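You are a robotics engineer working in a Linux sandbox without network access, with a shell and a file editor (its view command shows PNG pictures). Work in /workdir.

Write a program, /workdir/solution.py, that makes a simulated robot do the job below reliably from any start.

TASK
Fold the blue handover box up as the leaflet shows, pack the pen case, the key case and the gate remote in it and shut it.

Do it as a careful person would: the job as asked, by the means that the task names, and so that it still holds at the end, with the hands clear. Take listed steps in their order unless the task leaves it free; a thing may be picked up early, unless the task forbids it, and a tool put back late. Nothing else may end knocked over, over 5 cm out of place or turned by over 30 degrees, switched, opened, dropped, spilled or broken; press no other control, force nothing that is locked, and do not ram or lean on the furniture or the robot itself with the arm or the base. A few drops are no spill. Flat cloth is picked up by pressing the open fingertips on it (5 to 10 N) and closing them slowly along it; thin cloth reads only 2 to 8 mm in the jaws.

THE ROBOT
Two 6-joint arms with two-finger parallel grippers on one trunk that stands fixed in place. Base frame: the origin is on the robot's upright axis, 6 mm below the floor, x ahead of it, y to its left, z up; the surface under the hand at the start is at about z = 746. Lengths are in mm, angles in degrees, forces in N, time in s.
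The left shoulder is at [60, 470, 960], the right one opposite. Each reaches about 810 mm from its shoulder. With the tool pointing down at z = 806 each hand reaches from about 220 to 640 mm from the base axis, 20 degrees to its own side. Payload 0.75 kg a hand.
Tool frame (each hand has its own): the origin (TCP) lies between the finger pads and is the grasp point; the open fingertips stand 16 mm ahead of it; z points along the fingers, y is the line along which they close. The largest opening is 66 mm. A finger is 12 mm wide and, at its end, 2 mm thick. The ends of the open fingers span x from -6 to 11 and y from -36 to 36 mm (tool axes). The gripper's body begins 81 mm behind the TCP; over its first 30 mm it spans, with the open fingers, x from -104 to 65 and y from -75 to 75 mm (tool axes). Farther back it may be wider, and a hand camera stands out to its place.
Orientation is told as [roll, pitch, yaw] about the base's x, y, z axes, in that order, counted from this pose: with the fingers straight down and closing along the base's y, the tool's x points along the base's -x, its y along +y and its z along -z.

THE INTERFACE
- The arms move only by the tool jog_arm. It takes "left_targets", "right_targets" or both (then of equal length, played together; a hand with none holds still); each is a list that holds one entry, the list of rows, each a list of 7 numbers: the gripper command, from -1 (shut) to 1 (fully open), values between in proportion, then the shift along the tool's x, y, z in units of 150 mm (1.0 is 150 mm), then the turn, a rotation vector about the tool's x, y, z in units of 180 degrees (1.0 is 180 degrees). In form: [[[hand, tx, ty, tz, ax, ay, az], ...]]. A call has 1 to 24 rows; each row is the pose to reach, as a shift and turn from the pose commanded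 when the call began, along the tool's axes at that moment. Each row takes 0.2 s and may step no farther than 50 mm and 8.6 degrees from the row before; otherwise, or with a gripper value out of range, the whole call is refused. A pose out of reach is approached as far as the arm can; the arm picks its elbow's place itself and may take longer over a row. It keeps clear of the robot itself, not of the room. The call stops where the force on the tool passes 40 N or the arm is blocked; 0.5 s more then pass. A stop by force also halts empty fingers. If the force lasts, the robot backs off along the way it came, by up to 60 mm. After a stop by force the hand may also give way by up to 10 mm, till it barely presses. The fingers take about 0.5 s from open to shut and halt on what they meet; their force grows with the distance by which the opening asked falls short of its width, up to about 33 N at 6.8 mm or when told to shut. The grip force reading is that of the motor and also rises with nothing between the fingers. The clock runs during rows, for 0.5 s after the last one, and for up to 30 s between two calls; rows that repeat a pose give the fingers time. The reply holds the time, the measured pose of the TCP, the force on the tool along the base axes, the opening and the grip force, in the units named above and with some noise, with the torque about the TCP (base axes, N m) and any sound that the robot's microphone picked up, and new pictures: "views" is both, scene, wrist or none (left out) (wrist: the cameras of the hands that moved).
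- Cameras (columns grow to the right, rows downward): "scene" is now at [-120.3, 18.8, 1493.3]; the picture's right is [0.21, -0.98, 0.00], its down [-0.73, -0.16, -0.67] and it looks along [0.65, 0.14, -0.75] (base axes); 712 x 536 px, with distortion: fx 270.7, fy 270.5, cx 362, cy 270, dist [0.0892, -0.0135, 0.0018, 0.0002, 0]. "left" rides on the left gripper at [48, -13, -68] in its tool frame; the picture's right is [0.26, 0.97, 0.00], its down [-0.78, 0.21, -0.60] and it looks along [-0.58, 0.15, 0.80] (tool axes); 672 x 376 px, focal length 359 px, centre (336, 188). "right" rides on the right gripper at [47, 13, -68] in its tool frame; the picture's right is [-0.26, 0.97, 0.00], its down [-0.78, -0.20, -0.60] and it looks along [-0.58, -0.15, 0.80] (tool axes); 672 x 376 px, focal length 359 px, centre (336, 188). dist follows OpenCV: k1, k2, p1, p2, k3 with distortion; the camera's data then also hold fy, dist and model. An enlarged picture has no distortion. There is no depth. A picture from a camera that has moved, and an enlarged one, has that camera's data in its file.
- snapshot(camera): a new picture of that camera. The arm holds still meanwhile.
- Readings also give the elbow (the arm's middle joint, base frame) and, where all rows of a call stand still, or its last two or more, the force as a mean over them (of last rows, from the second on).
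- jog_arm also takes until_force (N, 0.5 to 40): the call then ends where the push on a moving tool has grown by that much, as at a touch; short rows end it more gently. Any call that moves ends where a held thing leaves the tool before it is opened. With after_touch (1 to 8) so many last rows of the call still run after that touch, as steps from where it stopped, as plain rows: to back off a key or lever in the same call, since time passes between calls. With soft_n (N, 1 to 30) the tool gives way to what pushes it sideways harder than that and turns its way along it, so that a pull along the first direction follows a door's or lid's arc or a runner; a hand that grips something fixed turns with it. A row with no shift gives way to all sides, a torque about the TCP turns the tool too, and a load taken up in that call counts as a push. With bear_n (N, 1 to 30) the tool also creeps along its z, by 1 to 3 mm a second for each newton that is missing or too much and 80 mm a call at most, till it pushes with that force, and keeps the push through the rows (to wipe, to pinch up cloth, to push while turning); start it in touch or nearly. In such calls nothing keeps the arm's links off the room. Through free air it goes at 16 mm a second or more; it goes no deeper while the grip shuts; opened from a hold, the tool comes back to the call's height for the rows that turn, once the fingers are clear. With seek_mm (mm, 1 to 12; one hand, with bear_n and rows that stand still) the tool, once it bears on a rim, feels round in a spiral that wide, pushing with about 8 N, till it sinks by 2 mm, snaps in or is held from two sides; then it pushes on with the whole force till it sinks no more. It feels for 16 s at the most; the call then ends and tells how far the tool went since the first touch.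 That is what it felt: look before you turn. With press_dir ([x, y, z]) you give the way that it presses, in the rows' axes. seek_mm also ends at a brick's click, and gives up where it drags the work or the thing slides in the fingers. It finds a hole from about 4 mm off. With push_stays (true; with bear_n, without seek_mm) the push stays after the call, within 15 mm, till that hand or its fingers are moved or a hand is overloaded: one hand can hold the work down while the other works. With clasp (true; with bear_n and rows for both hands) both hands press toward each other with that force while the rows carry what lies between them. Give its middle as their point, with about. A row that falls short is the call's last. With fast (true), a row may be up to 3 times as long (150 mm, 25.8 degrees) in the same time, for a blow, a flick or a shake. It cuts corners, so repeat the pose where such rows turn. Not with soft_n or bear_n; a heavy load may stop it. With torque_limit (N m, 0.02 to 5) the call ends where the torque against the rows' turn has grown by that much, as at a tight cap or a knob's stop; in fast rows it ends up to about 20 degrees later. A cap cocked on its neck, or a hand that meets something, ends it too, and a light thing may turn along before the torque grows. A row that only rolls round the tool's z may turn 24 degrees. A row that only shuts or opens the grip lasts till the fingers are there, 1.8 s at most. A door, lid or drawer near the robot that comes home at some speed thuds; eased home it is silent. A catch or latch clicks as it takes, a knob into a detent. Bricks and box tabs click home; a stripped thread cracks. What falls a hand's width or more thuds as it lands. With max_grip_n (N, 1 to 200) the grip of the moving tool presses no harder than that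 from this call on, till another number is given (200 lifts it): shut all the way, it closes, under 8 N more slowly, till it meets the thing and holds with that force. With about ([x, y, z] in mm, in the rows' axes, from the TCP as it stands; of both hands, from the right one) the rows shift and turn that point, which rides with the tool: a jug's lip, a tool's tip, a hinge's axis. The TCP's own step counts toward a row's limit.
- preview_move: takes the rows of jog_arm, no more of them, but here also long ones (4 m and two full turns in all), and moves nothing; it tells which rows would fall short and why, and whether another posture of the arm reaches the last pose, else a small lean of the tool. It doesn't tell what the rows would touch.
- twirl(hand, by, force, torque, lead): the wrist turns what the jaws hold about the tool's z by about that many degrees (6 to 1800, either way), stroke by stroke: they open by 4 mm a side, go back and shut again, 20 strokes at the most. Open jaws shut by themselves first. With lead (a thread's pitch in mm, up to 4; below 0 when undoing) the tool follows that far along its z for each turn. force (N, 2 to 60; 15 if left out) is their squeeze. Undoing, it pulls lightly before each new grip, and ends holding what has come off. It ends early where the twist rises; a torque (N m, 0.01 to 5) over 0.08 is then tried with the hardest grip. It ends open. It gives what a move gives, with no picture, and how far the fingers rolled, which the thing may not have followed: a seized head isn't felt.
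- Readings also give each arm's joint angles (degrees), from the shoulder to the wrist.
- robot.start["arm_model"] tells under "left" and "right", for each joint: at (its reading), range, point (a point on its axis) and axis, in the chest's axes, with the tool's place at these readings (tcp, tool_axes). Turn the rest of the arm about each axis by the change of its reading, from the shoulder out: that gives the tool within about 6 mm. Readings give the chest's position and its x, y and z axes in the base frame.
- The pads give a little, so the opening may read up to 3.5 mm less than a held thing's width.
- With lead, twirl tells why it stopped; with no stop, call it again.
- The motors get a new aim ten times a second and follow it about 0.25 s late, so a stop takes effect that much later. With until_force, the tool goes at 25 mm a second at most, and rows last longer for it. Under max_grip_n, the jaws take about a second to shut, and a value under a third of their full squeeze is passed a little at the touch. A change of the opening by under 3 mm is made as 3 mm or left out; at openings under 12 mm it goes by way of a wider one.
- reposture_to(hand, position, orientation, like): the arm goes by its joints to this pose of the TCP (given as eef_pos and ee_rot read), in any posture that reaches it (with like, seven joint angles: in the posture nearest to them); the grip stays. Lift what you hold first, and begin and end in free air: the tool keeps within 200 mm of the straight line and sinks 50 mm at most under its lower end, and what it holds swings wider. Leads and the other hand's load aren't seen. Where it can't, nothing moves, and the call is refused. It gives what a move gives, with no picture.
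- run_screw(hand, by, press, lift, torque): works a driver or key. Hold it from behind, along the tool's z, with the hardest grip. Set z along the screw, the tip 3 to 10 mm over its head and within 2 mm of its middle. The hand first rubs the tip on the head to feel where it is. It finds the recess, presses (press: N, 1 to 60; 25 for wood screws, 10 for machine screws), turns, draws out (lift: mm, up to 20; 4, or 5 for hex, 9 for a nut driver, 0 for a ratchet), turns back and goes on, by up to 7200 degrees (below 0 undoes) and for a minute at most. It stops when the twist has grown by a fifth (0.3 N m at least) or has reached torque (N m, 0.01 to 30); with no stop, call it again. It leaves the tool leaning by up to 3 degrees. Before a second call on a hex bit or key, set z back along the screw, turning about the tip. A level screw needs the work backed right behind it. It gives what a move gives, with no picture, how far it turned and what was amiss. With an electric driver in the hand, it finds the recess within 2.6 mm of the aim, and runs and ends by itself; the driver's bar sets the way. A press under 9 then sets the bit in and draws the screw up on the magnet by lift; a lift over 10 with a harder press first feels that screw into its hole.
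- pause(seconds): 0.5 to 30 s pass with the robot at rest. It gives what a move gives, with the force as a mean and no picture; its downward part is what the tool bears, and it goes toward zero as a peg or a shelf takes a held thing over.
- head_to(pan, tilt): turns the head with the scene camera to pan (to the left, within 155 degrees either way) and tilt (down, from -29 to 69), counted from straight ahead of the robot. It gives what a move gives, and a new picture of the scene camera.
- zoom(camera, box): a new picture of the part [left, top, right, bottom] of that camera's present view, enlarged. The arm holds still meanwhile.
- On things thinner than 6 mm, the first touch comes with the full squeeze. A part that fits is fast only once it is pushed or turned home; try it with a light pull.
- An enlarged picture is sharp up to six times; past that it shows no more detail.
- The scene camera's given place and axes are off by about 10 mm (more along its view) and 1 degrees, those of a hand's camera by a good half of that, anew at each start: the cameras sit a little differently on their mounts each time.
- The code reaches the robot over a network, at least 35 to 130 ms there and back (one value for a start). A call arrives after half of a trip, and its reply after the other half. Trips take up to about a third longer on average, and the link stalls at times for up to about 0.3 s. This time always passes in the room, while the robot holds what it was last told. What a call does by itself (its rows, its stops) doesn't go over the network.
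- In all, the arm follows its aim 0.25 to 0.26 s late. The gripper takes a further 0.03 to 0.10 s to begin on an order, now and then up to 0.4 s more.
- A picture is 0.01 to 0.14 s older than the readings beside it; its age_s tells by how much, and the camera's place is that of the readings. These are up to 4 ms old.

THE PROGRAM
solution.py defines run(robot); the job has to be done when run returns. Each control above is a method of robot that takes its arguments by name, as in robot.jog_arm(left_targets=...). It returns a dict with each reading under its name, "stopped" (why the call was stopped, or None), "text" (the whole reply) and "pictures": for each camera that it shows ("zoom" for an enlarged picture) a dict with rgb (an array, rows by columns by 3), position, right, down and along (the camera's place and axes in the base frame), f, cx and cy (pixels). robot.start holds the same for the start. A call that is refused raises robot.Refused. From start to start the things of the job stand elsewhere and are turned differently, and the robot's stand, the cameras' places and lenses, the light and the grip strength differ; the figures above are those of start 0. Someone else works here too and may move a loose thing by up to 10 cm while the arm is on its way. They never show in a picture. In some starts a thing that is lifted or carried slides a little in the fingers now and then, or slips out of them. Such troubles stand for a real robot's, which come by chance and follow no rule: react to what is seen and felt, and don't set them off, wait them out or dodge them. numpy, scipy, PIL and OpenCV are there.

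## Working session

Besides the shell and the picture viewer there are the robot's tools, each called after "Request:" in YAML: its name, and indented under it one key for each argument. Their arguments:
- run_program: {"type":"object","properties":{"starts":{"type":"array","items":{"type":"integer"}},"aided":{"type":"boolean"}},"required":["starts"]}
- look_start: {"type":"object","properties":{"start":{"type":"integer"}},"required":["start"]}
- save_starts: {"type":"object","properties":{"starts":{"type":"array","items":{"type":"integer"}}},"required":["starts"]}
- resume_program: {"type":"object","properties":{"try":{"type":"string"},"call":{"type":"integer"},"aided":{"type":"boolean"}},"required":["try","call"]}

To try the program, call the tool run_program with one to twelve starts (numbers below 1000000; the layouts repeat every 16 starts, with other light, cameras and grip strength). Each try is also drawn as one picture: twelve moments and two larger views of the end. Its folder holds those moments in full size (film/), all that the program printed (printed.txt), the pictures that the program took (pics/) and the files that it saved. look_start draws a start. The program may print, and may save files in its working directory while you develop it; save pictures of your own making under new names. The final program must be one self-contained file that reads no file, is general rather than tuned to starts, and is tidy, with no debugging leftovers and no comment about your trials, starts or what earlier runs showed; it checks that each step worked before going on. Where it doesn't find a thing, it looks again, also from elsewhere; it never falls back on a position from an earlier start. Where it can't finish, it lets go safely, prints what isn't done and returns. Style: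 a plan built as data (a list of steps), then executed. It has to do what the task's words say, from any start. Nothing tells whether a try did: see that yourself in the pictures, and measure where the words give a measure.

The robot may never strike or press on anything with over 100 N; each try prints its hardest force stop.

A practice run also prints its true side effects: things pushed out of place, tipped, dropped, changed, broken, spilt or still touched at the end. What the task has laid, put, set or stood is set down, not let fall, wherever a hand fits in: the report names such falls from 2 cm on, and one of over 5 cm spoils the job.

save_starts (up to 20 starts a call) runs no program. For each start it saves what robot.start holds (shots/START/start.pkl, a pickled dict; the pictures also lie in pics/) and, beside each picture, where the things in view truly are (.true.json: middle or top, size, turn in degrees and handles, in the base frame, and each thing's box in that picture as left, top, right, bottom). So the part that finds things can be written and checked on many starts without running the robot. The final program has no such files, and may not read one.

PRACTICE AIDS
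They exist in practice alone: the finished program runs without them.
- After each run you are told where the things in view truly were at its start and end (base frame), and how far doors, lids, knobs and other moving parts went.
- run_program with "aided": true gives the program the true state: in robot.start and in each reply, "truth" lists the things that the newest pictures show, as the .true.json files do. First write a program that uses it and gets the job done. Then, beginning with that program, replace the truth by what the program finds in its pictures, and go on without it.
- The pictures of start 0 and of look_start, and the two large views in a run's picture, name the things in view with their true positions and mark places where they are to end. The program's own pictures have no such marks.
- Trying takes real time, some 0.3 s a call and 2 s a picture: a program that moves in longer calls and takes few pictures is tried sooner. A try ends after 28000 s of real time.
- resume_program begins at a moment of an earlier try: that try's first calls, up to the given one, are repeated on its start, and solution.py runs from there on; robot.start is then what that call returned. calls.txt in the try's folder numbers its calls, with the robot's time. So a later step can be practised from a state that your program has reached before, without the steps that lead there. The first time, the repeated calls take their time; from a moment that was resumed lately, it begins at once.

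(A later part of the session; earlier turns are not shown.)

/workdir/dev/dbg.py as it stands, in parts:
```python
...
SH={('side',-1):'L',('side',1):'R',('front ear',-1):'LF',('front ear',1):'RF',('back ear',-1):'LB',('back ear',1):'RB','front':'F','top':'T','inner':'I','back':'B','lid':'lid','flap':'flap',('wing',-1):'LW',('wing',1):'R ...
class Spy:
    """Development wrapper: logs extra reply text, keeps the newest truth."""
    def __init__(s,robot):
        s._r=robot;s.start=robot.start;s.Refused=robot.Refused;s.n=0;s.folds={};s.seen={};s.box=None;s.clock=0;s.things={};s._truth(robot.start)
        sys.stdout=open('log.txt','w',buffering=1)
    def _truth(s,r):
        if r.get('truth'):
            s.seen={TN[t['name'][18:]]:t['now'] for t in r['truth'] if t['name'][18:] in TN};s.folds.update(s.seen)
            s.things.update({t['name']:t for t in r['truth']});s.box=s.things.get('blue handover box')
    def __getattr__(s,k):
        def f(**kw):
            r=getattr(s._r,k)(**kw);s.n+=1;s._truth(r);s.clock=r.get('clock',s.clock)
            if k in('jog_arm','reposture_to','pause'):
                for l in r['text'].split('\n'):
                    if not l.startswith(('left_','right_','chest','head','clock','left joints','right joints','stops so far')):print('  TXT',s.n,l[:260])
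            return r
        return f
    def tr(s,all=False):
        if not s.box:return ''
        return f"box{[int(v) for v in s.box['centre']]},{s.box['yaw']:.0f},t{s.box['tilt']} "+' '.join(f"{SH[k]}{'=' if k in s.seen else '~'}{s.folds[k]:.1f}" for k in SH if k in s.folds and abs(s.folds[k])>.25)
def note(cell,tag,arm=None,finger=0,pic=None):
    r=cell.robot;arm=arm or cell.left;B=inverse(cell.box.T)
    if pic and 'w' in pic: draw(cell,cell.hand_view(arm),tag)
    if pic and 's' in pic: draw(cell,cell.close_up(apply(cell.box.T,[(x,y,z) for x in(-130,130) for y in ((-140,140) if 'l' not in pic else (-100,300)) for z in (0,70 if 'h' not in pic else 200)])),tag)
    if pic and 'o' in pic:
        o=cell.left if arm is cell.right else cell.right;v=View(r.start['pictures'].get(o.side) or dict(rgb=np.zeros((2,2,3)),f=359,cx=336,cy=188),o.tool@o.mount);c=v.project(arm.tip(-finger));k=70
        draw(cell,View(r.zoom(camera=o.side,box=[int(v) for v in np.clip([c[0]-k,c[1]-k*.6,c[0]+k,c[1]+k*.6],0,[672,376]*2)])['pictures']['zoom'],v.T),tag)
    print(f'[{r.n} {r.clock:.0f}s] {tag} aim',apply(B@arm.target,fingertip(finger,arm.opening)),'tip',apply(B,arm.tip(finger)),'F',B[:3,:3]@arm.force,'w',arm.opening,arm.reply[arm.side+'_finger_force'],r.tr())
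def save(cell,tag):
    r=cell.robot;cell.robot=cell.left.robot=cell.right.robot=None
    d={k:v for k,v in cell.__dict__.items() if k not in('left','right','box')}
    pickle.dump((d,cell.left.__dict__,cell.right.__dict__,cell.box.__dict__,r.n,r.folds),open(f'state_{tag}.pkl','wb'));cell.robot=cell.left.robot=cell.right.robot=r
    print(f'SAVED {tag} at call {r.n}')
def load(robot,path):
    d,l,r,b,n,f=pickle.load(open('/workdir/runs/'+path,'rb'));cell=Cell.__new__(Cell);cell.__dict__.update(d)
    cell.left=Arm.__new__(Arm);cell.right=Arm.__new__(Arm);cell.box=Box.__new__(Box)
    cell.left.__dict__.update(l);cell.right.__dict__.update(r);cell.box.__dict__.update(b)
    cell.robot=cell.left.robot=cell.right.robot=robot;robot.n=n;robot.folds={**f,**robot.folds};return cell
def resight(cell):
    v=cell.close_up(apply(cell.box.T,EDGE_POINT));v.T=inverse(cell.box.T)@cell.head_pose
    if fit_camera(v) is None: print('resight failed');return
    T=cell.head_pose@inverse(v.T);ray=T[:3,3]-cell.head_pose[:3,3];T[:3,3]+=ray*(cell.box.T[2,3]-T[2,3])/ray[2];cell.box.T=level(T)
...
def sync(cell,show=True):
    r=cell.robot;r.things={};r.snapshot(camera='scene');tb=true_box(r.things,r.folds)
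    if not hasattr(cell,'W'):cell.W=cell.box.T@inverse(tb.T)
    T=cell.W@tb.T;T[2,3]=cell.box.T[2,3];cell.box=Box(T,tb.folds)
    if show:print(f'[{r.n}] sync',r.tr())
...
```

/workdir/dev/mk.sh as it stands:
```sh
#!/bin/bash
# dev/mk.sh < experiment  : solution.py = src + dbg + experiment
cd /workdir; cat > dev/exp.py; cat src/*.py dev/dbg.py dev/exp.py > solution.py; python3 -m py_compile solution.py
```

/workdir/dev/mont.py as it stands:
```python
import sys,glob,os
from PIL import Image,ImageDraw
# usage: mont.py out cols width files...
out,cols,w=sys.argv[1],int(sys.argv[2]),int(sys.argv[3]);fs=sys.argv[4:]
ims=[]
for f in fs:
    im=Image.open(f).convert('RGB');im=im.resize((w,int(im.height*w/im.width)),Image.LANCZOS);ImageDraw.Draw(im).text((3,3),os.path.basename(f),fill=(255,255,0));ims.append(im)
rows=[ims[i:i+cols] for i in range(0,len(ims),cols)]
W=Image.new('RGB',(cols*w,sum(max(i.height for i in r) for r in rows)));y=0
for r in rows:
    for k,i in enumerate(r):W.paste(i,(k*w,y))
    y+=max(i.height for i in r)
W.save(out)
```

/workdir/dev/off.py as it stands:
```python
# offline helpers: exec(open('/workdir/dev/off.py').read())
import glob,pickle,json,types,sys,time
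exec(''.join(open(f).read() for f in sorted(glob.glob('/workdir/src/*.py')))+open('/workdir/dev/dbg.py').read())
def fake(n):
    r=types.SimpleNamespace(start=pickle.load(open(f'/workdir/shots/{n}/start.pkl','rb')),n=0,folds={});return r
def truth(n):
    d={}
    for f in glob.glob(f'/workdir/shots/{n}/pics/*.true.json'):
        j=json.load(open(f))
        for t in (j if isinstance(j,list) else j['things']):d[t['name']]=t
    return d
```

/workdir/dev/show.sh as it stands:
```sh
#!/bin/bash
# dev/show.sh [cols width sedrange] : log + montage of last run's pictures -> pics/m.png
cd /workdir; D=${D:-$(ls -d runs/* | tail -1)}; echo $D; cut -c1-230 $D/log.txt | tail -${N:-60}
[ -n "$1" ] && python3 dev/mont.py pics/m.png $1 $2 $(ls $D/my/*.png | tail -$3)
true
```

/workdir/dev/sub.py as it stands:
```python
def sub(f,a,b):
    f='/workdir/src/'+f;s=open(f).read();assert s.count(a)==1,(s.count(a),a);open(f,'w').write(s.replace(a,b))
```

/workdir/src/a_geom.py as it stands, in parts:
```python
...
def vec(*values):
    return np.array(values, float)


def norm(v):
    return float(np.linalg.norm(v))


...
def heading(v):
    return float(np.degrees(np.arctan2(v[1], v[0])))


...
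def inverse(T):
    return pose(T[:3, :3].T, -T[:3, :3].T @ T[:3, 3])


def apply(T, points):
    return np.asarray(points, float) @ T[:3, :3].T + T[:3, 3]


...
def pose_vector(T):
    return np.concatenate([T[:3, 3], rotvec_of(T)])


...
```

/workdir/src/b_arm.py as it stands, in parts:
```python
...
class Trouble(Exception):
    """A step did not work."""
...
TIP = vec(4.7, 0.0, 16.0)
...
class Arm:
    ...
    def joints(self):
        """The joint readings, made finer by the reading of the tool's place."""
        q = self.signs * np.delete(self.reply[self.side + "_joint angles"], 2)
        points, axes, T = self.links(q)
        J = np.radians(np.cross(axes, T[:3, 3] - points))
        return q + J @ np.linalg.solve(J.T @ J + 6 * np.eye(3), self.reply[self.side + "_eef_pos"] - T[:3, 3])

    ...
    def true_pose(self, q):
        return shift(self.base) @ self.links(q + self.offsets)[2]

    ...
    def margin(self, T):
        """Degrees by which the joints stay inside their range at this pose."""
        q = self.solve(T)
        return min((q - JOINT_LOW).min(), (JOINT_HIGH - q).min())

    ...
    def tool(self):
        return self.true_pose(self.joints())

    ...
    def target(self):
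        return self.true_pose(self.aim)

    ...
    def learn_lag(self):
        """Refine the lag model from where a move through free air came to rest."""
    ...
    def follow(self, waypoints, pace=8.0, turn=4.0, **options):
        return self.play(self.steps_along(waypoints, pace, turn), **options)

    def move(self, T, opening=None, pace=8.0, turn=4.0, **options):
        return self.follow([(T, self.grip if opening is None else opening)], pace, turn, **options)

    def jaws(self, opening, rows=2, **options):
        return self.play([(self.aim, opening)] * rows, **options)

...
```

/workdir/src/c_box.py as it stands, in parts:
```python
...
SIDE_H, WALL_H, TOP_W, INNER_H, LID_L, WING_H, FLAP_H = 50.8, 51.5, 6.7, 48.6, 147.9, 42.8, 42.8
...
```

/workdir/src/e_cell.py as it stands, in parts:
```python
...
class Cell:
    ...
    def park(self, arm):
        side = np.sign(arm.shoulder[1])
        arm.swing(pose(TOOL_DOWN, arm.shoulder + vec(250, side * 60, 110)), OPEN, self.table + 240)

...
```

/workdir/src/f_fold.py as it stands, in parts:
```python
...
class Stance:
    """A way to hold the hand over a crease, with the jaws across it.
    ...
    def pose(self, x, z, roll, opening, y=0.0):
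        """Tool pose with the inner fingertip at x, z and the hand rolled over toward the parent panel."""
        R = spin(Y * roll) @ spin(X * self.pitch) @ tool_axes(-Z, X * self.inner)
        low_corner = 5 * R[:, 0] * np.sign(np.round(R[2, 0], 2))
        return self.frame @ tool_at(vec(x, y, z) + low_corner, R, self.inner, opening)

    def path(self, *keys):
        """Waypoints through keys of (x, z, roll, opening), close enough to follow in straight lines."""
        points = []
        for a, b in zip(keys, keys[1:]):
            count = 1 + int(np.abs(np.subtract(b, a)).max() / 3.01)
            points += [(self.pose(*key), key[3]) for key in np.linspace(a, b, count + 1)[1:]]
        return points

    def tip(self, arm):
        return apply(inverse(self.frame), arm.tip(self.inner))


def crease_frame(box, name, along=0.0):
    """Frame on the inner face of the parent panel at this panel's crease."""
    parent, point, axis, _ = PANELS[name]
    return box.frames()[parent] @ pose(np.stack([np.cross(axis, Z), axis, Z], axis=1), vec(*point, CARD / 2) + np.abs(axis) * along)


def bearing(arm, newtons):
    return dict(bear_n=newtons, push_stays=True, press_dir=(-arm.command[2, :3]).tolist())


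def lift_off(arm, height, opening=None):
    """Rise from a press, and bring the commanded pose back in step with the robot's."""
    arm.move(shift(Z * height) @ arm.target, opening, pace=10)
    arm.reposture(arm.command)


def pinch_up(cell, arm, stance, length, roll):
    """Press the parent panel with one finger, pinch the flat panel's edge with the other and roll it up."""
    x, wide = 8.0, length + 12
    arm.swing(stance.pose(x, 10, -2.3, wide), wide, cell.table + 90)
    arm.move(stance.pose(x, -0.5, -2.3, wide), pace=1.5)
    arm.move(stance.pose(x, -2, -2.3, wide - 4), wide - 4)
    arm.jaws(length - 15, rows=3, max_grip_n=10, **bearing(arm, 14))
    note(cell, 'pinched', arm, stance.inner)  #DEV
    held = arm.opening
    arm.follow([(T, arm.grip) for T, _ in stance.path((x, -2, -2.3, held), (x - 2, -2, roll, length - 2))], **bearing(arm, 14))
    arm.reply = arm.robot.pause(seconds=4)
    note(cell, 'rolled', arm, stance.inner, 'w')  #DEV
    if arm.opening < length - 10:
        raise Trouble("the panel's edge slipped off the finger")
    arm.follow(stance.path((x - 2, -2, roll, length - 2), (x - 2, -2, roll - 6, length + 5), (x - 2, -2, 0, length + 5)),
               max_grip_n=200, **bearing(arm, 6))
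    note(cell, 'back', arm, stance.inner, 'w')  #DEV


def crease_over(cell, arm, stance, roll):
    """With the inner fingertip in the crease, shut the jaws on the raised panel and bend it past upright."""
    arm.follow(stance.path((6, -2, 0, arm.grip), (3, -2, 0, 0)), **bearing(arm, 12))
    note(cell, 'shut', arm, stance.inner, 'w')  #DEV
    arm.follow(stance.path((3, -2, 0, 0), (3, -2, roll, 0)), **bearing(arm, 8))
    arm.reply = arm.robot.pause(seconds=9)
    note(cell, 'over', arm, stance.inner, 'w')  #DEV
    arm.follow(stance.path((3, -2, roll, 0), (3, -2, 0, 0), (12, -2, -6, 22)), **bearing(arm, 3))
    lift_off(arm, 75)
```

```bash
cd /workdir && cat src/a_geom.py src/b_arm.py
```

```text
import cv2
import numpy as np
from scipy.optimize import least_squares
from scipy.spatial.transform import Rotation

# ---------------------------------------------------------------- poses

X, Y, Z = np.eye(3)
TOOL_DOWN = np.diag([-1.0, 1.0, -1.0])


def vec(*values):
    return np.array(values, float)


def norm(v):
    return float(np.linalg.norm(v))


def unit(v):
    v = np.asarray(v, float)
    return v / (np.linalg.norm(v, axis=-1, keepdims=True) + 1e-12)


def sin(degrees):
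    return np.sin(np.radians(degrees))


def cos(degrees):
    return np.cos(np.radians(degrees))


def wrap(degrees, period=360.0):
    return (degrees + period / 2) % period - period / 2


def heading(v):
    return float(np.degrees(np.arctan2(v[1], v[0])))


def spin(rotvec):
    """Rotation matrix of a rotation vector in degrees."""
    return cv2.Rodrigues(np.radians(np.asarray(rotvec, float)))[0]


def rotvec_of(R):
    return Rotation.from_matrix(R[:3, :3]).as_rotvec(degrees=True)


def pose(R=np.eye(3), p=(0, 0, 0)):
    T = np.eye(4)
    T[:3, :3], T[:3, 3] = R, p
    return T


def shift(p):
    return pose(p=p)


def inverse(T):
    return pose(T[:3, :3].T, -T[:3, :3].T @ T[:3, 3])


def apply(T, points):
    return np.asarray(points, float) @ T[:3, :3].T + T[:3, 3]


def about(point, axis, degrees):
    """Turn about the line through point along axis."""
    R = spin(np.asarray(axis, float) * degrees)
    return pose(R, point - R @ point)


def small_pose(v):
    """Pose from a shift in mm and a rotation vector in degrees."""
    return pose(spin(v[3:]), v[:3])


def pose_vector(T):
    return np.concatenate([T[:3, 3], rotvec_of(T)])


def blend(A, B, share):
    return A @ small_pose(pose_vector(inverse(A) @ B) * share)


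def tool_axes(along, closing):
    """Tool orientation with the fingers along one direction and the jaws closing along another."""
    z = unit(along)
    y = unit(closing - z * np.dot(closing, z))
    return np.stack([np.cross(y, z), y, z], axis=1)


def squared(axes):
    """The rotation matrix nearest to rounded axes."""
    u, _, v = np.linalg.svd(axes)
    return u @ v


# ---------------------------------------------------------------- arms

class Trouble(Exception):
    """A step did not work."""


OPEN = 66.0
TIP = vec(4.7, 0.0, 16.0)
JOINT_LOW = vec(-170, -100, 24, -170, 12, -170)
JOINT_HIGH = vec(170, 67, 170, 170, 122, 170)
# A joint rests short of its command by these weights of [load, way, way * |load|], in degrees.
LAG_GUESS = np.array([[0, 0.15, 0], [-0.155, 0.25, 0.09], [-0.13, 0.15, 0.13],
                      [-0.3, 0.15, 0], [-0.3, 0.25, 0], [0, 0.2, 0]])
LAG_DOUBT = np.array([[0.01, 0.03, 0.01], [0.04, 0.1, 0.03], [0.05, 0.1, 0.04],
                      [0.2, 0.04, 0.05], [0.2, 0.04, 0.05], [0.01, 0.04, 0.01]])


def fingertip(finger, opening):
    """End of one finger's pad (finger is +1 or -1, or 0 for the middle) in the tool frame."""
    return TIP + Y * finger * opening / 2


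def tool_at(point, R, finger=0, opening=0.0):
    """Tool pose with orientation R that puts a fingertip at point."""
    return pose(R, point - R @ fingertip(finger, opening))


class Arm:
    """One arm: its kinematics, the errors of its readings, and the lag of its soft joints."""

    def __init__(self, robot, side):
        self.robot, self.side = robot, side
        model = robot.start["arm_model"][side]
        points = np.array(model["point"]) + robot.start["chest position"]
        self.shoulder = points[1]
        upper = points[3] - points[1]
        self.upper = norm(upper)
        self.crook = heading(vec(upper[2], upper @ unit(np.cross(model["axis"][1], Z)))) - model["at"][1]
        self.fore = norm(points[5] - points[3])
        self.hand = norm(np.subtract(model["tcp"], model["point"][5]))
        self.offsets, self.base = np.zeros(6), np.zeros(3)
        self.reply = robot.start
        self.command = pose(squared(np.transpose(model["tool_axes"])), np.add(model["tcp"], robot.start["chest position"]))
        self.mount = inverse(self.command) @ camera_pose(robot.start["pictures"][side])
        self.signs = np.sign((self.links(self.angles(self.command))[1] * np.delete(model["axis"], 2, axis=0)).sum(1))
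        self.aim = self.joints()
        self.way = np.zeros(6)
        self.grip = OPEN
        self.lag = LAG_GUESS.copy()
        self.lag_cov = np.array([np.diag(d ** 2) for d in LAG_DOUBT])

    def links(self, q):
        """Points and axes of the joints, and the tool pose, as the motors reckon them."""
        turn = spin(Z * q[0])
        elbow = self.shoulder + turn @ spin(Y * (q[1] + self.crook)) @ Z * self.upper
        fore = turn @ spin(Y * (q[1] + q[2])) @ spin(Z * q[3])
        wrist = elbow + fore[:, 2] * self.fore
        R = fore @ spin(Y * q[4]) @ spin(Z * q[5])
        points = np.array([self.shoulder, self.shoulder, elbow, wrist, wrist, wrist])
        axes = np.array([Z, turn[:, 1], turn[:, 1], fore[:, 2], fore[:, 1], R[:, 2]])
        return points, axes, pose(R, wrist + R[:, 2] * self.hand)

    def angles(self, T):
        """Inverse of links."""
        reach = T[:3, 3] - T[:3, 2] * self.hand - self.shoulder
        bend = (reach @ reach - self.upper ** 2 - self.fore ** 2) / (2 * self.upper * self.fore)
        bend = np.degrees(np.arccos(np.clip(bend, -1, 1)))
        lean = (heading(vec(reach[2], norm(reach[:2])))
                - heading(vec(self.upper + self.fore * cos(bend), self.fore * sin(bend))))
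        W = (spin(Z * heading(reach)) @ spin(Y * (lean + bend))).T @ T[:3, :3]
        return vec(heading(reach), lean - self.crook, bend + self.crook, heading(W[:, 2]),
                   heading(vec(W[2, 2], norm(W[:2, 2]))), heading(vec(-W[2, 0], W[2, 1])))

    def load(self, q):
        """Rough torque of the arm's own weight on each joint, in N m."""
        points, axes, T = self.links(q)
        weights = [(1, 7.8, 0.3 * points[1] + 0.7 * points[2]), (2, 7.2, 0.38 * points[2] + 0.62 * points[3]),
                   (5, 7.2, apply(T, (-8, 0, -108)))]
        torque = np.zeros(6)
        for last, newtons, centre in weights:
            torque[:last + 1] += (np.cross(centre - points, -Z * newtons) * axes).sum(1)[:last + 1] / 1000
        return torque

    def joints(self):
        """The joint readings, made finer by the reading of the tool's place."""
        q = self.signs * np.delete(self.reply[self.side + "_joint angles"], 2)
        points, axes, T = self.links(q)
        J = np.radians(np.cross(axes, T[:3, 3] - points))
        return q + J @ np.linalg.solve(J.T @ J + 6 * np.eye(3), self.reply[self.side + "_eef_pos"] - T[:3, 3])

    def reposture(self, T):
        """Go to a pose by the joints; afterwards the commanded pose is known exactly."""
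        turn = Rotation.from_matrix(T[:3, :3] @ TOOL_DOWN).as_euler("xyz", degrees=True)
        self.reply = self.robot.reposture_to(hand=self.side, position=T[:3, 3].tolist(), orientation=turn.tolist())
        self.command, self.aim, self.way = T, self.joints(), np.zeros(6)

    def true_pose(self, q):
        return shift(self.base) @ self.links(q + self.offsets)[2]

    def solve(self, T):
        return self.angles(shift(-self.base) @ T) - self.offsets

    def margin(self, T):
        """Degrees by which the joints stay inside their range at this pose."""
        q = self.solve(T)
        return min((q - JOINT_LOW).min(), (JOINT_HIGH - q).min())

    @property
    def tool(self):
        return self.true_pose(self.joints())

    @property
    def target(self):
        return self.true_pose(self.aim)

    @property
    def opening(self):
        return self.reply[self.side + "_opening"]

    @property
    def force(self):
        return np.array(self.reply[self.side + "_contact_force"])

    def tip(self, finger=0):
        return apply(self.tool, fingertip(finger, self.opening))

    def lag_terms(self, q, way):
        load = self.load(q)
        return np.stack([load, way, way * np.abs(load)], axis=1)

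    def learn_lag(self):
        """Refine the lag model from where a move through free air came to rest."""
        q = self.joints()
        terms, lags = self.lag_terms(q, self.way), self.angles(self.command) - q
        for j in np.flatnonzero(np.abs(self.way) > 0.99):
            gain = self.lag_cov[j] @ terms[j] / (terms[j] @ self.lag_cov[j] @ terms[j] + 0.12 ** 2)
            self.lag[j] += gain * np.clip(lags[j] - self.lag[j] @ terms[j], -0.6, 0.6)
            self.lag_cov[j] -= np.outer(gain, terms[j] @ self.lag_cov[j])

    def steps_along(self, waypoints, pace, turn):
        """Joint angles and openings, row by row, along straight lines through (pose, opening) waypoints."""
        steps, T, grip = [], self.target, self.grip
        for goal, opening in waypoints:
            if self.margin(goal) < -4:
                raise Trouble(f"the {self.side} arm cannot reach its next pose")
            move = pose_vector(inverse(T) @ goal)
            count = max(1, int(np.ceil(max(norm(move[:3]) / pace, norm(move[3:]) / turn))))
            for share in np.arange(1, count + 1) / count:
                steps.append((self.solve(blend(T, goal, share)), grip + (opening - grip) * share))
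            T, grip = goal, opening
        return steps

    def rows_for(self, steps):
        """Rows of one call that lead the joints through steps, with their lag allowed for."""
        rows, origin = [], inverse(self.command)
        for q, grip in steps:
            self.way = np.clip(self.way + (q - self.aim) / 0.06, np.maximum(self.way - 1, -1), np.minimum(self.way + 1, 1))
            self.aim, self.grip = q, grip
            self.command = self.links(q + (self.lag * self.lag_terms(q, self.way)).sum(1))[2]
            move = pose_vector(origin @ self.command)
            rows.append([float(np.clip(2 * grip / OPEN - 1, -1, 1)), *(move[:3] / 150).tolist(), *(move[3:] / 180).tolist()])
        return rows

    def play(self, steps, **options):
        """Run steps. Returns False if the robot stopped short."""
        for first in range(0, len(steps), 24):
            rows = self.rows_for(steps[first:first + 24])
            self.reply = self.robot.jog_arm(**{self.side + "_targets": [rows]}, **options)
            servo_log(self, options)  #DEV
            if self.reply["stopped"] or "commanded pose" in self.reply["text"]:
                self.aim, self.way = self.joints(), np.zeros(6)
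                self.command = self.links(self.aim)[2]
                return False
        return True

    def follow(self, waypoints, pace=8.0, turn=4.0, **options):
        return self.play(self.steps_along(waypoints, pace, turn), **options)

    def move(self, T, opening=None, pace=8.0, turn=4.0, **options):
        return self.follow([(T, self.grip if opening is None else opening)], pace, turn, **options)

    def jaws(self, opening, rows=2, **options):
        return self.play([(self.aim, opening)] * rows, **options)

    def swing(self, goal, opening, height):
        """Go to goal through free air, with the fingertips at this height or more on the way."""
        def raised(T):
            T = shift(Z * max(0.0, height + 25 - T[2, 3])) @ T
            reach = T[:3, 3] - T[:3, 2] * self.hand - self.shoulder
            return shift(-unit(reach * (1, 1, 0)) * 1.1 * max(0.0, norm(reach) - self.upper - self.fore + 6)) @ T

        start, end = raised(self.target), raised(goal)
        steps = self.steps_along([(start, self.grip)], 25, 6)
        q0, q1 = self.solve(start), self.solve(end)
        fine = [self.true_pose(q0 + (q1 - q0) * share) for share in np.linspace(0, 1, 21)]
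        moves = [pose_vector(inverse(a) @ b) for a, b in zip(fine, fine[1:])]
        count = 1 + int(20 * max(max(norm(m[:3]) / 36, norm(m[3:]) / 6.5) for m in moves))
        for share in np.arange(1, count + 1) / count:
            T = raised(self.true_pose(q0 + (q1 - q0) * share))
            steps.append((self.solve(T), self.grip + (opening - self.grip) * share))
        count = 2 + int((end[2, 3] - goal[2, 3]) / 16)
        steps += [(self.solve(blend(end, goal, sin(90 * share))), opening) for share in np.arange(1, count + 1) / count]
        if self.margin(goal) < -4 or not self.play(steps + steps[-1:]):
            raise Trouble(f"the {self.side} arm did not get to its next pose")
        self.learn_lag()
```

View /workdir/start0/pics/000_scene.png

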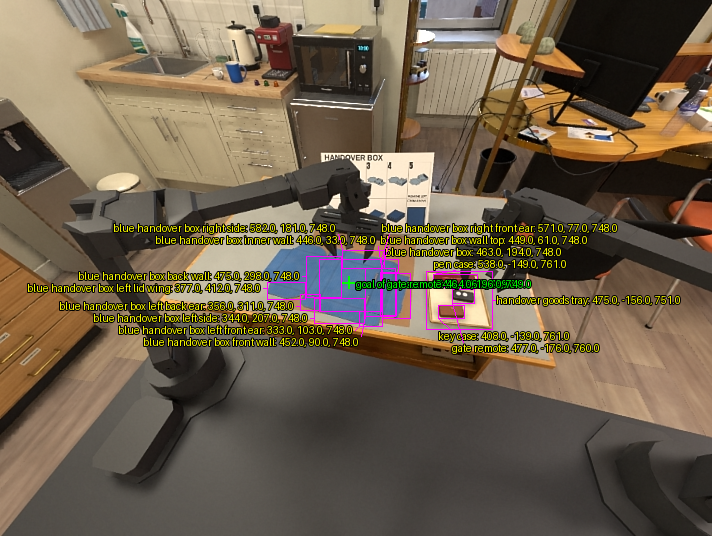

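View /workdir/pics/maps.png

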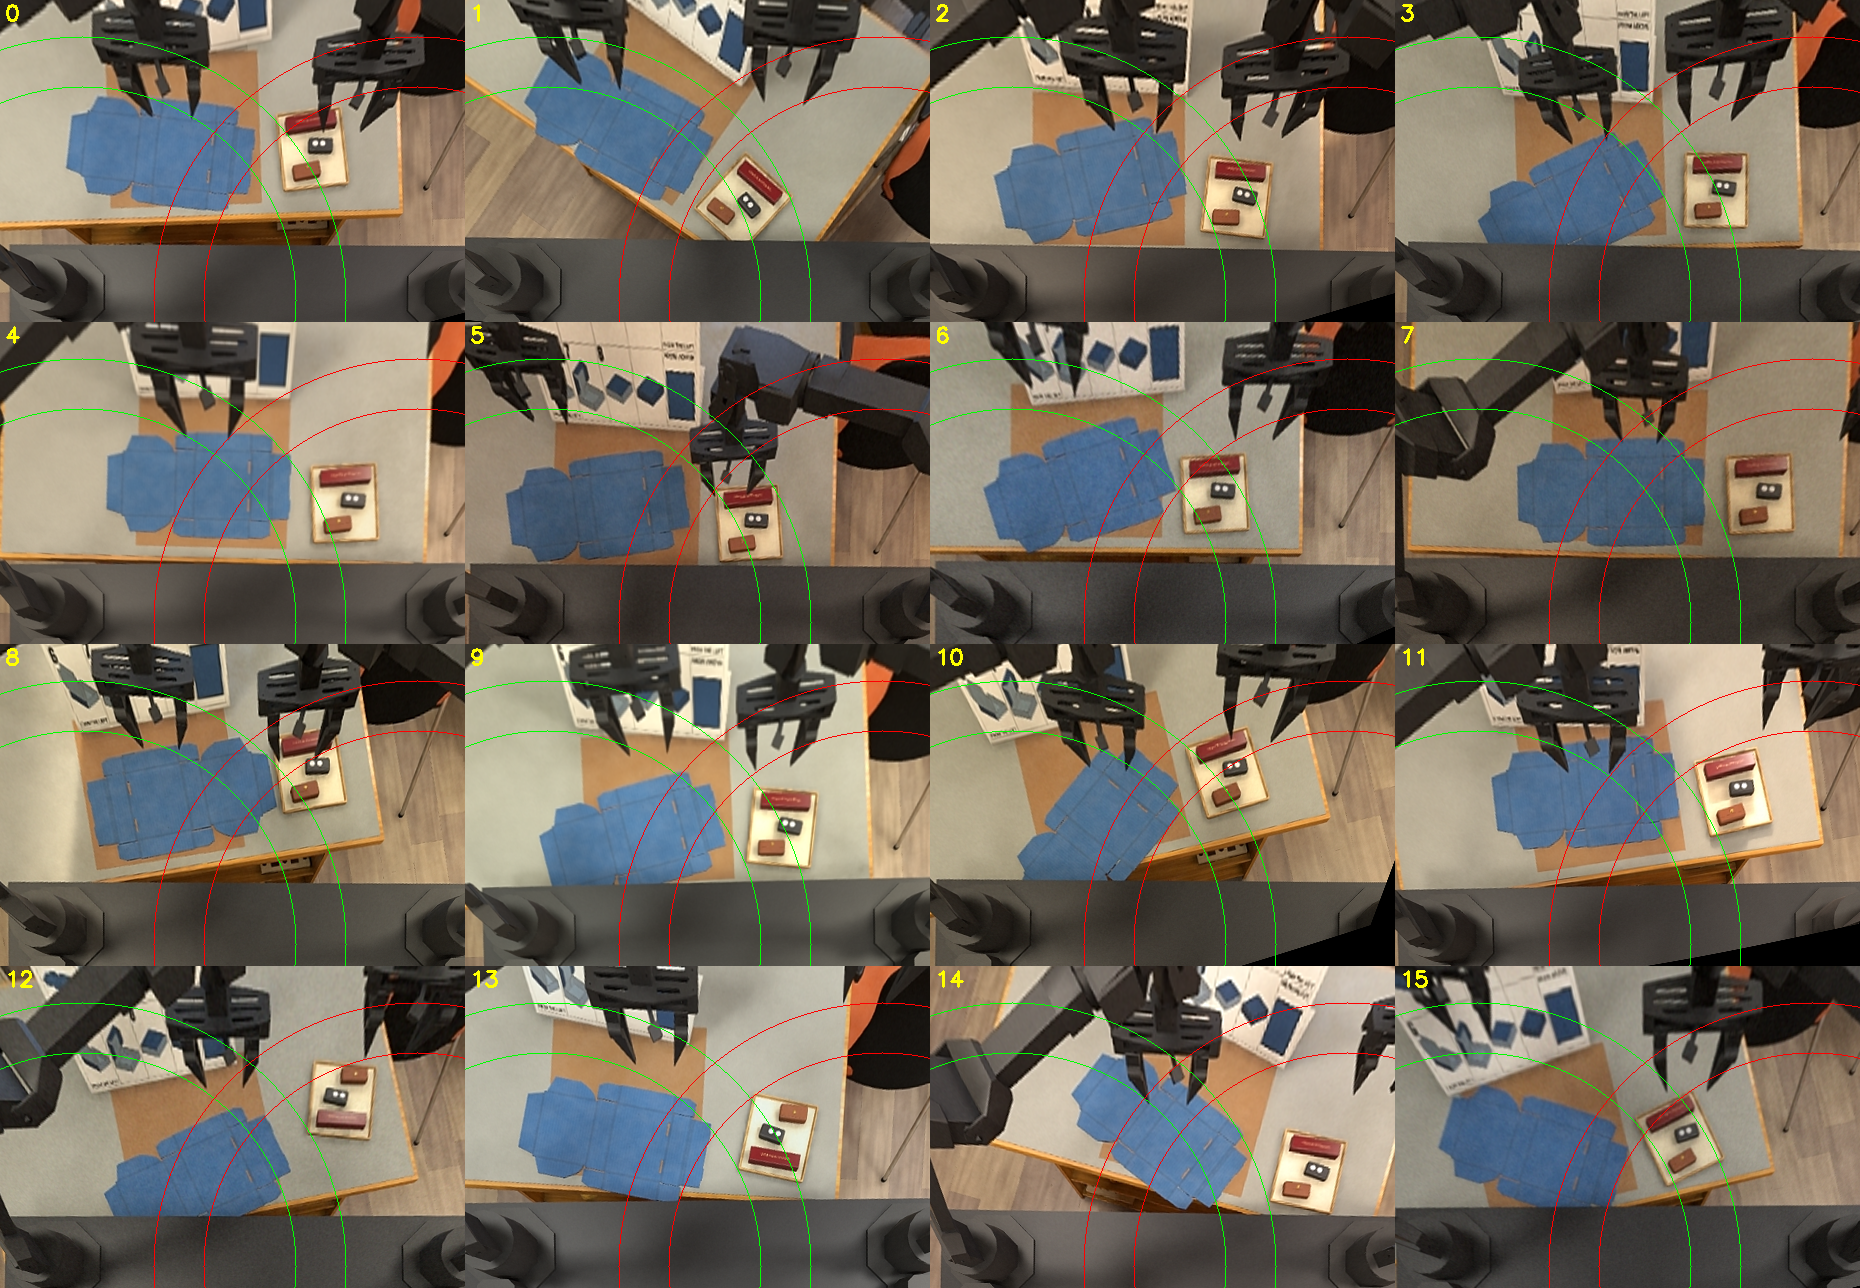

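```bash
cd /workdir
cat dev/servo.py; cat runs/025_start0/log.txt | cut -c1-200; python3 - <<'E'
import pickle,glob,numpy as np
np.set_printoptions(suppress=True,linewidth=220,precision=2)
for f in sorted(glob.glob('/workdir/runs/*/servo.pkl')):
    F=open(f,'rb');bear=False
    while 1:
        try:d=pickle.load(F)
        except EOFError:break
        if 'bear_n' in d['opt']:bear=True
        if not bear and not d['stopped'] and np.linalg.norm(d['F'])>9: print(f[14:17],d['n'],'e',d['cmd']-d['q'],'tau',d['tau'],'load',d['load'][1:5],'F',d['F'])
E
```

```text
import pickle,glob,sys,numpy as np
np.set_printoptions(precision=3,suppress=True,linewidth=200)
def rd(pat):
    L=[]
    for f in sorted(glob.glob(f'/workdir/runs/{pat}/servo.pkl')):
        f=open(f,'rb')
        while 1:
            try:L.append(pickle.load(f))
            except EOFError:break
    return L
if __name__=='__main__':
    L=[d for d in rd(sys.argv[1]) if d['side']==sys.argv[2]]
    for j in range(6):
        e=np.array([d['cmd'][j]-d['q'][j] for d in L]);A=np.array([[d['load'][j],d['tau'][j],1] for d in L])
        x=np.linalg.lstsq(A,e,rcond=1e-3)[0];print(j,x,np.std(e-A@x),np.std(e),'Kp',-57.3/x[1])
[41] sync box[463, 194, 748],-6,t0 
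-1 [array([-25.3,  61.9,  44.5,  -1.3,  74.1,  69.8]), array([-30.2,  41.8,  89.9,  21.2,  27.5,  46.6]), array([-34.1,  41.3, 105.1, 113.5,  22.9, -47.5])]
[46 99s] pinched aim [96.7 40.  -0.9] tip [101.9  37.    3.1] F [-9.3  3.8 10.1] w 37.3 0.1 box[460, 193, 748],-6,t0 
[49 108s] rolled aim [92.6 40.   4.9] tip [111.9  33.1   2.9] F [-4.4  1.1 22.5] w 34.6 0.0 box[472, 188, 748],-6,t0 
Traceback (most recent call last):
  File "solution.py", line 831, in run
    try: f(robot)
         ~^^^^^^^
  File "solution.py", line 862, in run
    pinch_up(cell,a,st,SIDE_H,50);crease_over(cell,a,st,46);sync(cell)
    ~~~~~~~~^^^^^^^^^^^^^^^^^^^^^
  File "solution.py", line 748, in pinch_up
    raise Trouble("the panel's edge slipped off the finger")
<run_path>.Trouble: the panel's edge slipped off the finger

018 47 e [ 0.18  0.54 -0.51 -0.07 -0.53  0.42] tau [ 0.   -6.02  0.72  0.    2.3  -0.09] load [6.2  2.3  0.02 0.06] F [-8.2  7.2 21.3]
018 48 e [ 0.18  0.54 -0.53 -0.07 -0.44  0.42] tau [-0.17 -6.06  0.7   0.04  2.26 -0.05] load [6.2  2.3  0.02 0.06] F [-8.5  7.  21.3]
018 50 e [ 0.27  0.26 -0.38 -0.08 -0.26  0.64] tau [-0.61 -3.34  0.82 -0.15  1.19 -0.14] load [6.28 2.33 0.03 0.05] F [-7.3  4.1 11.4]
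018 52 e [ 0.28  0.19 -0.16 -0.22 -0.28  0.69] tau [-0.21 -3.24  0.51  0.1   1.06 -0.06] load [6.32 2.35 0.04 0.04] F [-5.6  4.2 10.7]
018 54 e [ 0.41  0.3  -0.47 -0.6   0.24  1.08] tau [-0.45 -3.75 -0.17 -0.05  0.76 -0.12] load [6.35 2.35 0.04 0.03] F [-5.2  2.8 11.2]
018 56 e [ 0.34  0.26 -0.35 -0.45  0.01  0.9 ] tau [-0.34 -3.33  0.37  0.03  0.99 -0.07] load [6.39 2.37 0.05 0.02] F [-5.7  3.8 10.6]
018 58 e [ 0.3   0.35 -0.56 -0.35  0.4   0.67] tau [-0.2  -3.13  0.5   0.11  1.04 -0.08] load [ 6.45  2.39  0.06 -0.  ] F [-5.5  4.1 10.1]
018 60 e [ 0.2   0.35 -0.54 -0.08  0.31  0.44] tau [-0.29 -4.01  0.14  0.11  1.15 -0.07] load [ 6.53  2.41  0.07 -0.02] F [-5.8  4.1 12.3]
019 47 e [ 0.19  0.59 -0.64 -0.07 -0.36  0.42] tau [ 0.13 -5.84  0.59  0.01  2.23 -0.09] load [6.19 2.3  0.02 0.06] F [-7.4  6.9 20.7]
019 48 e [ 0.19  0.58 -0.63 -0.07 -0.35  0.42] tau [-0.06 -5.9   0.58  0.05  2.25 -0.01] load [6.19 2.3  0.02 0.06] F [-7.6  6.7 20.9]
019 49 e [ 0.28  0.57 -0.26 -0.32 -0.45  0.69] tau [-0.25 -5.72  0.48  0.14  1.69 -0.12] load [6.32 2.34 0.04 0.04] F [-8.6  6.6 18.5]
019 50 e [ 0.39  0.59 -0.32 -0.57 -0.18  1.1 ] tau [-0.44 -5.25 -0.14  0.04  1.31 -0.1 ] load [ 6.47  2.39  0.05 -0.  ] F [-6.9  4.5 15.9]
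019 51 e [ 0.36  0.61 -0.32 -0.52 -0.19  0.99] tau [-0.15 -5.01 -0.25  0.16  1.24 -0.08] load [ 6.62  2.43  0.08 -0.05] F [-5.9  4.6 14.7]
019 53 e [ 0.34  0.51 -0.14 -0.45 -0.45  0.98] tau [-0.39 -4.76  0.06  0.07  1.53 -0.07] load [ 6.79  2.46  0.1  -0.09] F [-6.6  4.5 14.3]
019 54 e [ 0.18  0.54 -0.22 -0.06 -0.25  0.69] tau [-0.04 -6.02 -0.46  0.09  1.78 -0.14] load [ 6.96  2.48  0.12 -0.14] F [-6.2  5.1 17.3]
019 56 e [ 0.4   0.4  -0.23 -0.01 -0.62  0.4 ] tau [-0.41 -4.77 -0.04 -0.13  1.93 -0.05] load [ 7.21  2.5   0.15 -0.21] F [-5.9  3.9 14.2]
019 57 e [ 0.46  0.38 -0.43 -0.1   0.1   0.48] tau [-0.42 -3.24  0.34 -0.17  1.69 -0.02] load [ 7.56  2.54  0.18 -0.28] F [-5.2  3.2 10. ]
020 45 e [-0.05  0.06 -0.06  0.1  -0.43  0.29] tau [ 0.24 -3.18 -0.18  0.14  0.8  -0.07] load [6.12 2.27 0.02 0.05] F [-2.8  3.2 10.3]
020 46 e [ 0.14  0.2  -0.35 -0.12 -0.4   0.69] tau [ 0.23 -4.25  0.9   0.17  1.48 -0.1 ] load [6.17 2.29 0.02 0.06] F [-6.9  6.8 14.7]
025 44 e [ 0.14 -0.46  0.2  -0.16 -0.7   0.15] tau [-0.12 -1.93  0.82 -0.03  2.15 -0.02] load [ 9.31  3.41  0.08 -0.01] F [-9.2  4.2  6.8]
```

```bash
cd /workdir && python3 - <<'E'
exec(open('/workdir/dev/off.py').read())
sys.path.insert(0,'dev');from servo import rd
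np.set_printoptions(precision=2)
cell=load(fake(0),'010_start0/state_cal.pkl');a=cell.left;B=inverse(cell.box.T)
print(a.offsets,a.base,a.hand,a.upper,a.fore,a.crook)
for run in ('025*','020*'):
  for d in rd(run)[:7]:
    T=B@a.true_pose(d['q']);A=B@a.true_pose(d['aim'])
    print(d['n'],'mid',apply(T,TIP),'aim',apply(A,TIP),'roll',np.degrees(T[2,1]).round(2),np.degrees(A[2,1]).round(2),d['F'],list(d['opt']))
E
```

```text
[-0.71 -0.19  0.23  1.33 -0.44  0.79] [ -3.69 -12.69   6.64] 199.82164547415778 305.7982014335597 300.0266154860265 11.229074517803586
42 mid [115.09  37.96  10.71] aim [117.33  40.02  12.43] roll -2.63 -2.3 [ 2.1 -0.3  2.2] []
43 mid [113.53  38.18   5.23] aim [117.37  40.    10.24] roll -3.08 -2.3 [-7.5  3.1  1.5] []
44 mid [116.57  37.3    3.76] aim [117.37  40.    -0.26] roll -2.29 -2.3 [-9.2  4.2  6.8] []
45 mid [117.43  37.38   3.32] aim [115.38  40.    -1.68] roll -1.87 -2.3 [ 6.  -3.2  4.4] []
46 mid [120.51  36.89   2.82] aim [115.38  40.    -1.68] roll -0.89 -2.3 [-8.8  4.8 10.1] ['max_grip_n', 'bear_n', 'push_stays', 'press_dir']
47 mid [121.83  33.42  16.88] aim [103.68  40.    18.19] roll 46.06 43.89 [-6.1  0.6 21.5] ['bear_n', 'push_stays', 'press_dir']
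41 mid [-220.22  718.95   92.61] aim [-220.93  716.32   90.14] roll -0.33 0.07 [0.8 0.6 2.5] []
42 mid [-222.49  714.1    23.42] aim [-221.11  714.     23.77] roll 0.01 0.08 [-1.7 -2.8  4.2] []
43 mid [-117.09   -0.38   10.34] aim [-116.48    0.     10.79] roll 2.02 2.2 [ 0.3 -0.7  2.5] []
44 mid [-117.09   -0.38   10.34] aim [-116.48    0.     10.79] roll 2.02 2.2 [1.2 0.1 2.2] []
45 mid [-118.25    0.61    1.  ] aim [-116.47    0.     -0.26] roll 2.23 2.3 [-2.8  3.2 10.3] []
46 mid [-114.23   -0.75    0.86] aim [-114.48    0.     -2.18] roll 2.62 2.3 [-6.9  6.8 14.7] []
47 mid [-113.39   -1.15    1.12] aim [-114.48    0.     -2.18] roll 2.64 2.3 [-3.4  3.8 14.2] ['max_grip_n', 'bear_n', 'push_stays', 'press_dir']
```

```bash
cd /workdir && python3 - <<'E'
exec(open('/workdir/dev/sub.py').read())
f='/workdir/src/b_arm.py'
sub(f,'''# A joint rests short of its command by these weights of [load, way, way * |load|], in degrees.
LAG_GUESS = np.array([[0, 0.15, 0], [-0.155, 0.25, 0.09], [-0.13, 0.15, 0.13],
                      [-0.3, 0.15, 0], [-0.3, 0.25, 0], [0, 0.2, 0]])
LAG_DOUBT = np.array([[0.01, 0.03, 0.01], [0.04, 0.1, 0.03], [0.05, 0.1, 0.04],
                      [0.2, 0.04, 0.05], [0.2, 0.04, 0.05], [0.01, 0.04, 0.01]])
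''','''# A joint rests short of its command by these weights of [load, way, way * |load|, 1], in degrees.
LAG_GUESS = np.array([[0, 0.15, 0, 0], [-0.155, 0.25, 0.08, 0], [-0.13, 0.15, 0.12, 0],
                      [-0.3, 0.15, 0, 0], [-0.3, 0.25, 0, 0], [0, 0.2, 0, 0]])
LAG_DOUBT = np.array([[0.01, 0.03, 0.01, 0.02], [0.04, 0.1, 0.03, 0.02], [0.05, 0.1, 0.04, 0.02],
                      [0.2, 0.04, 0.05, 0.02], [0.2, 0.04, 0.05, 0.02], [0.01, 0.04, 0.01, 0.02]])
LAG_DRIFT = np.diag([0, 0.05, 0, 0.025]) ** 2
''')
sub(f,"way * np.abs(load)], axis=1)","way * np.abs(load), np.ones(6)], axis=1)")
sub(f,"+ 0.12 ** 2)","+ 0.04 ** 2)")
sub(f,'''        q = self.joints()
        terms, lags =''','''        q = self.joints()
        self.lag_cov += LAG_DRIFT
        terms, lags =''')
sub(f,'''    def swing(''','''    def settle(self, within=1.0):
        """In free air, bring the tool to within so many millimetres of its target."""
        for _ in range(5):
            miss = pose_vector(inverse(self.target) @ self.tool)
            print('   settle', self.side, miss) if VERBOSE else 0  #DEV
            if norm(miss[:3]) < within and norm(miss[3:]) < within / 2:
                return
            short = self.aim - self.joints()
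            self.way = np.where(np.abs(short) > 0.05, np.sign(short), self.way)
            self.jaws(self.grip)
            self.learn_lag()

    def swing(''')
f='/workdir/dev/dbg.py'
sub(f,"class Spy:","VERBOSE=0\nclass Spy:")
sub(f,"robot.folds={**f,**robot.folds};return cell","""robot.folds={**f,**robot.folds}
    for m in(cell.left,cell.right):
        if m.lag.shape!=LAG_GUESS.shape:m.lag=LAG_GUESS.copy();m.lag_cov=np.array([np.diag(d**2) for d in LAG_DOUBT])
    return cell""")
f='/workdir/src/f_fold.py'
s=open(f).read();s=s[:s.index('def pinch_up')]+'''def pinch_up(cell, arm, stance, length, roll):
    """Press the parent panel with one finger, pinch the flat panel's edge with the other and roll it up."""
    x, wide, dip = 7.0, length + 15, -2.2
    arm.swing(stance.pose(x, 9, dip, wide), wide, cell.table + 90)
    arm.settle()
    arm.move(stance.pose(x, 1, dip, wide), pace=2)
    arm.jaws(wide, rows=3, **bearing(arm, 12))
    note(cell, 'pressed', arm, stance.inner)  #DEV
    dip += np.clip(dip - stance.roll(arm), -2, 2)
    print('  roll', stance.roll(arm), dip)  #DEV
    arm.move(stance.pose(x, 1, dip, length + x + 1), length + x + 1, pace=1, **bearing(arm, 12))
    arm.jaws(length - 15, rows=3, max_grip_n=10, **bearing(arm, 14))
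    note(cell, f'pinched {stance.roll(arm):.1f}', arm, stance.inner, 'w')  #DEV
    if arm.opening < length - 4:
        raise Trouble("the finger missed the panel's edge")
    arm.follow([(T, arm.grip) for T, _ in stance.path((x, 1, dip, length + x), (x - 2, 1, roll, length - 2))], **bearing(arm, 14))
    arm.reply = arm.robot.pause(seconds=4)
    note(cell, 'rolled', arm, stance.inner, 'w')  #DEV
    if arm.opening < length - 10:
        raise Trouble("the panel's edge slipped off the finger")
    arm.follow(stance.path((x - 2, 1, roll, length - 2), (x - 2, 1, roll - 6, length + 5), (x - 2, 1, 0, length + 5)),
               max_grip_n=200, **bearing(arm, 6))
    note(cell, 'back', arm, stance.inner, 'w')  #DEV


def crease_over(cell, arm, stance, roll):
    """With the inner fingertip in the crease, shut the jaws on the raised panel and bend it past upright."""
    arm.follow(stance.path((5, 1, 0, arm.grip), (3, 1, 0, 0)), **bearing(arm, 12))
    note(cell, 'shut', arm, stance.inner)  #DEV
    arm.follow(stance.path((3, 1, 0, 0), (3, 1, roll, 0)), **bearing(arm, 8))
    arm.reply = arm.robot.pause(seconds=9)
    note(cell, 'over', arm, stance.inner)  #DEV
    arm.follow(stance.path((3, 1, roll, 0), (3, 1, 0, 0), (3, 1, -3, 24)), **bearing(arm, 3))
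    arm.move(stance.pose(7, 12, -3, 28), 28)
    lift_off(arm, 70)
'''
s=s.replace('''    def tip(self, arm):
''','''    def roll(self, arm):
        closing = self.frame[:3, :3].T @ arm.tool[:3, 1] * self.inner
        return heading(vec(closing[0], -closing[2]))

    def tip(self, arm):
''')
open(f,'w').write(s)
E
bash dev/mk.sh <<'E'
VERBOSE=1
@experiment
def run(robot):
    cell=load(robot,'010_start0/state_cal.pkl');a,b=cell.left,cell.right
    sync(cell)
    for s in (1,-1):
        st=max((Stance(crease_frame(cell.box,('side',s),30 if s>0 else 0),p,i) for p in (0,) for i in(1,-1)),key=lambda st:min(a.margin(st.pose(8,0,r,w)) for r in range(0,48,5) for w in(0,60)))
        pinch_up(cell,a,st,SIDE_H,50);crease_over(cell,a,st,46);sync(cell)
    cell.park(a);sync(cell);note(cell,'end',a,0,'s');save(cell,'sides')
E
```

```text
Traceback (most recent call last):
  File "<stdin>", line 3, in <module>
  File "<string>", line 2, in sub
FileNotFoundError: [Errno 2] No such file or directory: '/workdir/src//workdir/src/b_arm.py'
```

Request:
resume_program:
  try: "010_start0"
  call: 40
  aided: true

```text
start 0: the program ran to its end; ended at 111 s after 10 calls; force stops 0; side effects: keybox right side is still touched; picture: runs/026_start0/film.png
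truly, at the start (base frame, mm): blue handover box middle [463.0, 194.0, 748.0], turned -6.0 degrees; pen case middle [538.0, -149.0, 761.0], turned -81.0 degrees; blue handover box inside top [464.0, 196.0, 749.0], turned -6.0 degrees; key case middle [408.0, -139.0, 761.0], turned -78.0 degrees; gate remote middle [477.0, -176.0, 760.0], turned -90.0 degrees; blue handover box left front ear middle [333.0, 103.0, 748.0], turned to -0.0 degrees (shut 90.0, open 0.0); blue handover box left side middle [344.0, 207.0, 748.0], turned to 0.0 degrees (shut 90.0, open 0.0); handover goods tray middle [475.0, -156.0, 751.0], turned -83.0 degrees; blue handover box front wall middle [452.0, 90.0, 748.0], turned to -0.0 degrees (shut 90.0, open 0.0); blue handover box wall top middle [449.0, 61.0, 748.0], turned to -0.0 degrees (shut 90.0, open 0.0); blue handover box left back ear middle [356.0, 311.0, 748.0], turned to 0.0 degrees (shut 90.0, open 0.0); blue handover box inner wall middle [446.0, 33.0, 748.0], turned to -0.0 degrees (shut 90.0, open 0.0); blue handover box back wall middle [475.0, 298.0, 748.0], turned to -0.0 degrees (shut 90.0, open 0.0); blue handover box right front ear middle [571.0, 77.0, 748.0], turned to -0.0 degrees (shut 90.0, open 0.0); blue handover box right side middle [582.0, 181.0, 748.0], turned to 0.0 degrees (shut 90.0, open 0.0); blue handover box left lid wing middle [377.0, 412.0, 748.0], turned to 0.0 degrees (shut 90.0, open 0.0)
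truly, at the end (base frame, mm): blue handover box middle [465.0, 191.0, 748.0], turned -7.0 degrees; gate remote middle [477.0, -176.0, 760.0], turned -90.0 degrees; blue handover box right side middle [583.0, 176.0, 748.0], turned to -0.0 degrees (shut 90.0, open 0.0); blue handover box right front ear middle [570.0, 72.0, 748.0], turned to 0.0 degrees (shut 90.0, open 0.0); handover box leaflet middle [829.0, 181.0, 879.0], turned -79.0 degrees; handover goods tray middle [475.0, -156.0, 751.0], turned -83.0 degrees
truly, parts that move: blue handover box left front ear turns from 90 (shut) to 0 (open) degrees: -0 at the start, -0 to -0 on the way, -0 at the end; blue handover box left side turns from 90 (shut) to 0 (open) degrees: 0 at the start, 0 to 0 on the way, 0 at the end; blue handover box front wall turns from 90 (shut) to 0 (open) degrees: -0 at the start, -0 to -0 on the way, 0 at the end; blue handover box wall top turns from 90 (shut) to 0 (open) degrees: -0 at the start, -0 to -0 on the way, 0 at the end; blue handover box left back ear turns from 90 (shut) to 0 (open) degrees: 0 at the start, 0 to 0 on the way, 0 at the end; blue handover box inner wall turns from 90 (shut) to 0 (open) degrees: -0 at the start, -0 to -0 on the way, 0 at the end; blue handover box back wall turns from 90 (shut) to 0 (open) degrees: -0 at the start, -0 to -0 on the way, 0 at the end; blue handover box right front ear turns from 90 (shut) to 0 (open) degrees: -0 at the start, -0 to -0 on the way, 0 at the end
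```

```bash
cd /workdir && dev/show.sh 3 1500 9
```

```text
runs/026_start0
[41] sync box[463, 194, 748],-6,t0 
[46 99s] pinched aim [97.1 30.  -0.9] tip [100.2  27.    2.4] F [-9.6  2.5 17. ] w 36.6 3.7 box[452, 196, 748],-7,t0 
[49 108s] rolled aim [93.  30.   5.4] tip [110.7  22.8   2.7] F [-6.2  2.7 24.1] w 33.3 0.1 box[464, 191, 748],-7,t0 
Traceback (most recent call last):
  File "solution.py", line 831, in run
    try: f(robot)
         ~^^^^^^^
  File "solution.py", line 861, in run
    pinch_up(cell,a,st,SIDE_H,50);crease_over(cell,a,st,46);sync(cell)
    ~~~~~~~~^^^^^^^^^^^^^^^^^^^^^
  File "solution.py", line 748, in pinch_up
    raise Trouble("the panel's edge slipped off the finger")
<run_path>.Trouble: the panel's edge slipped off the finger
```

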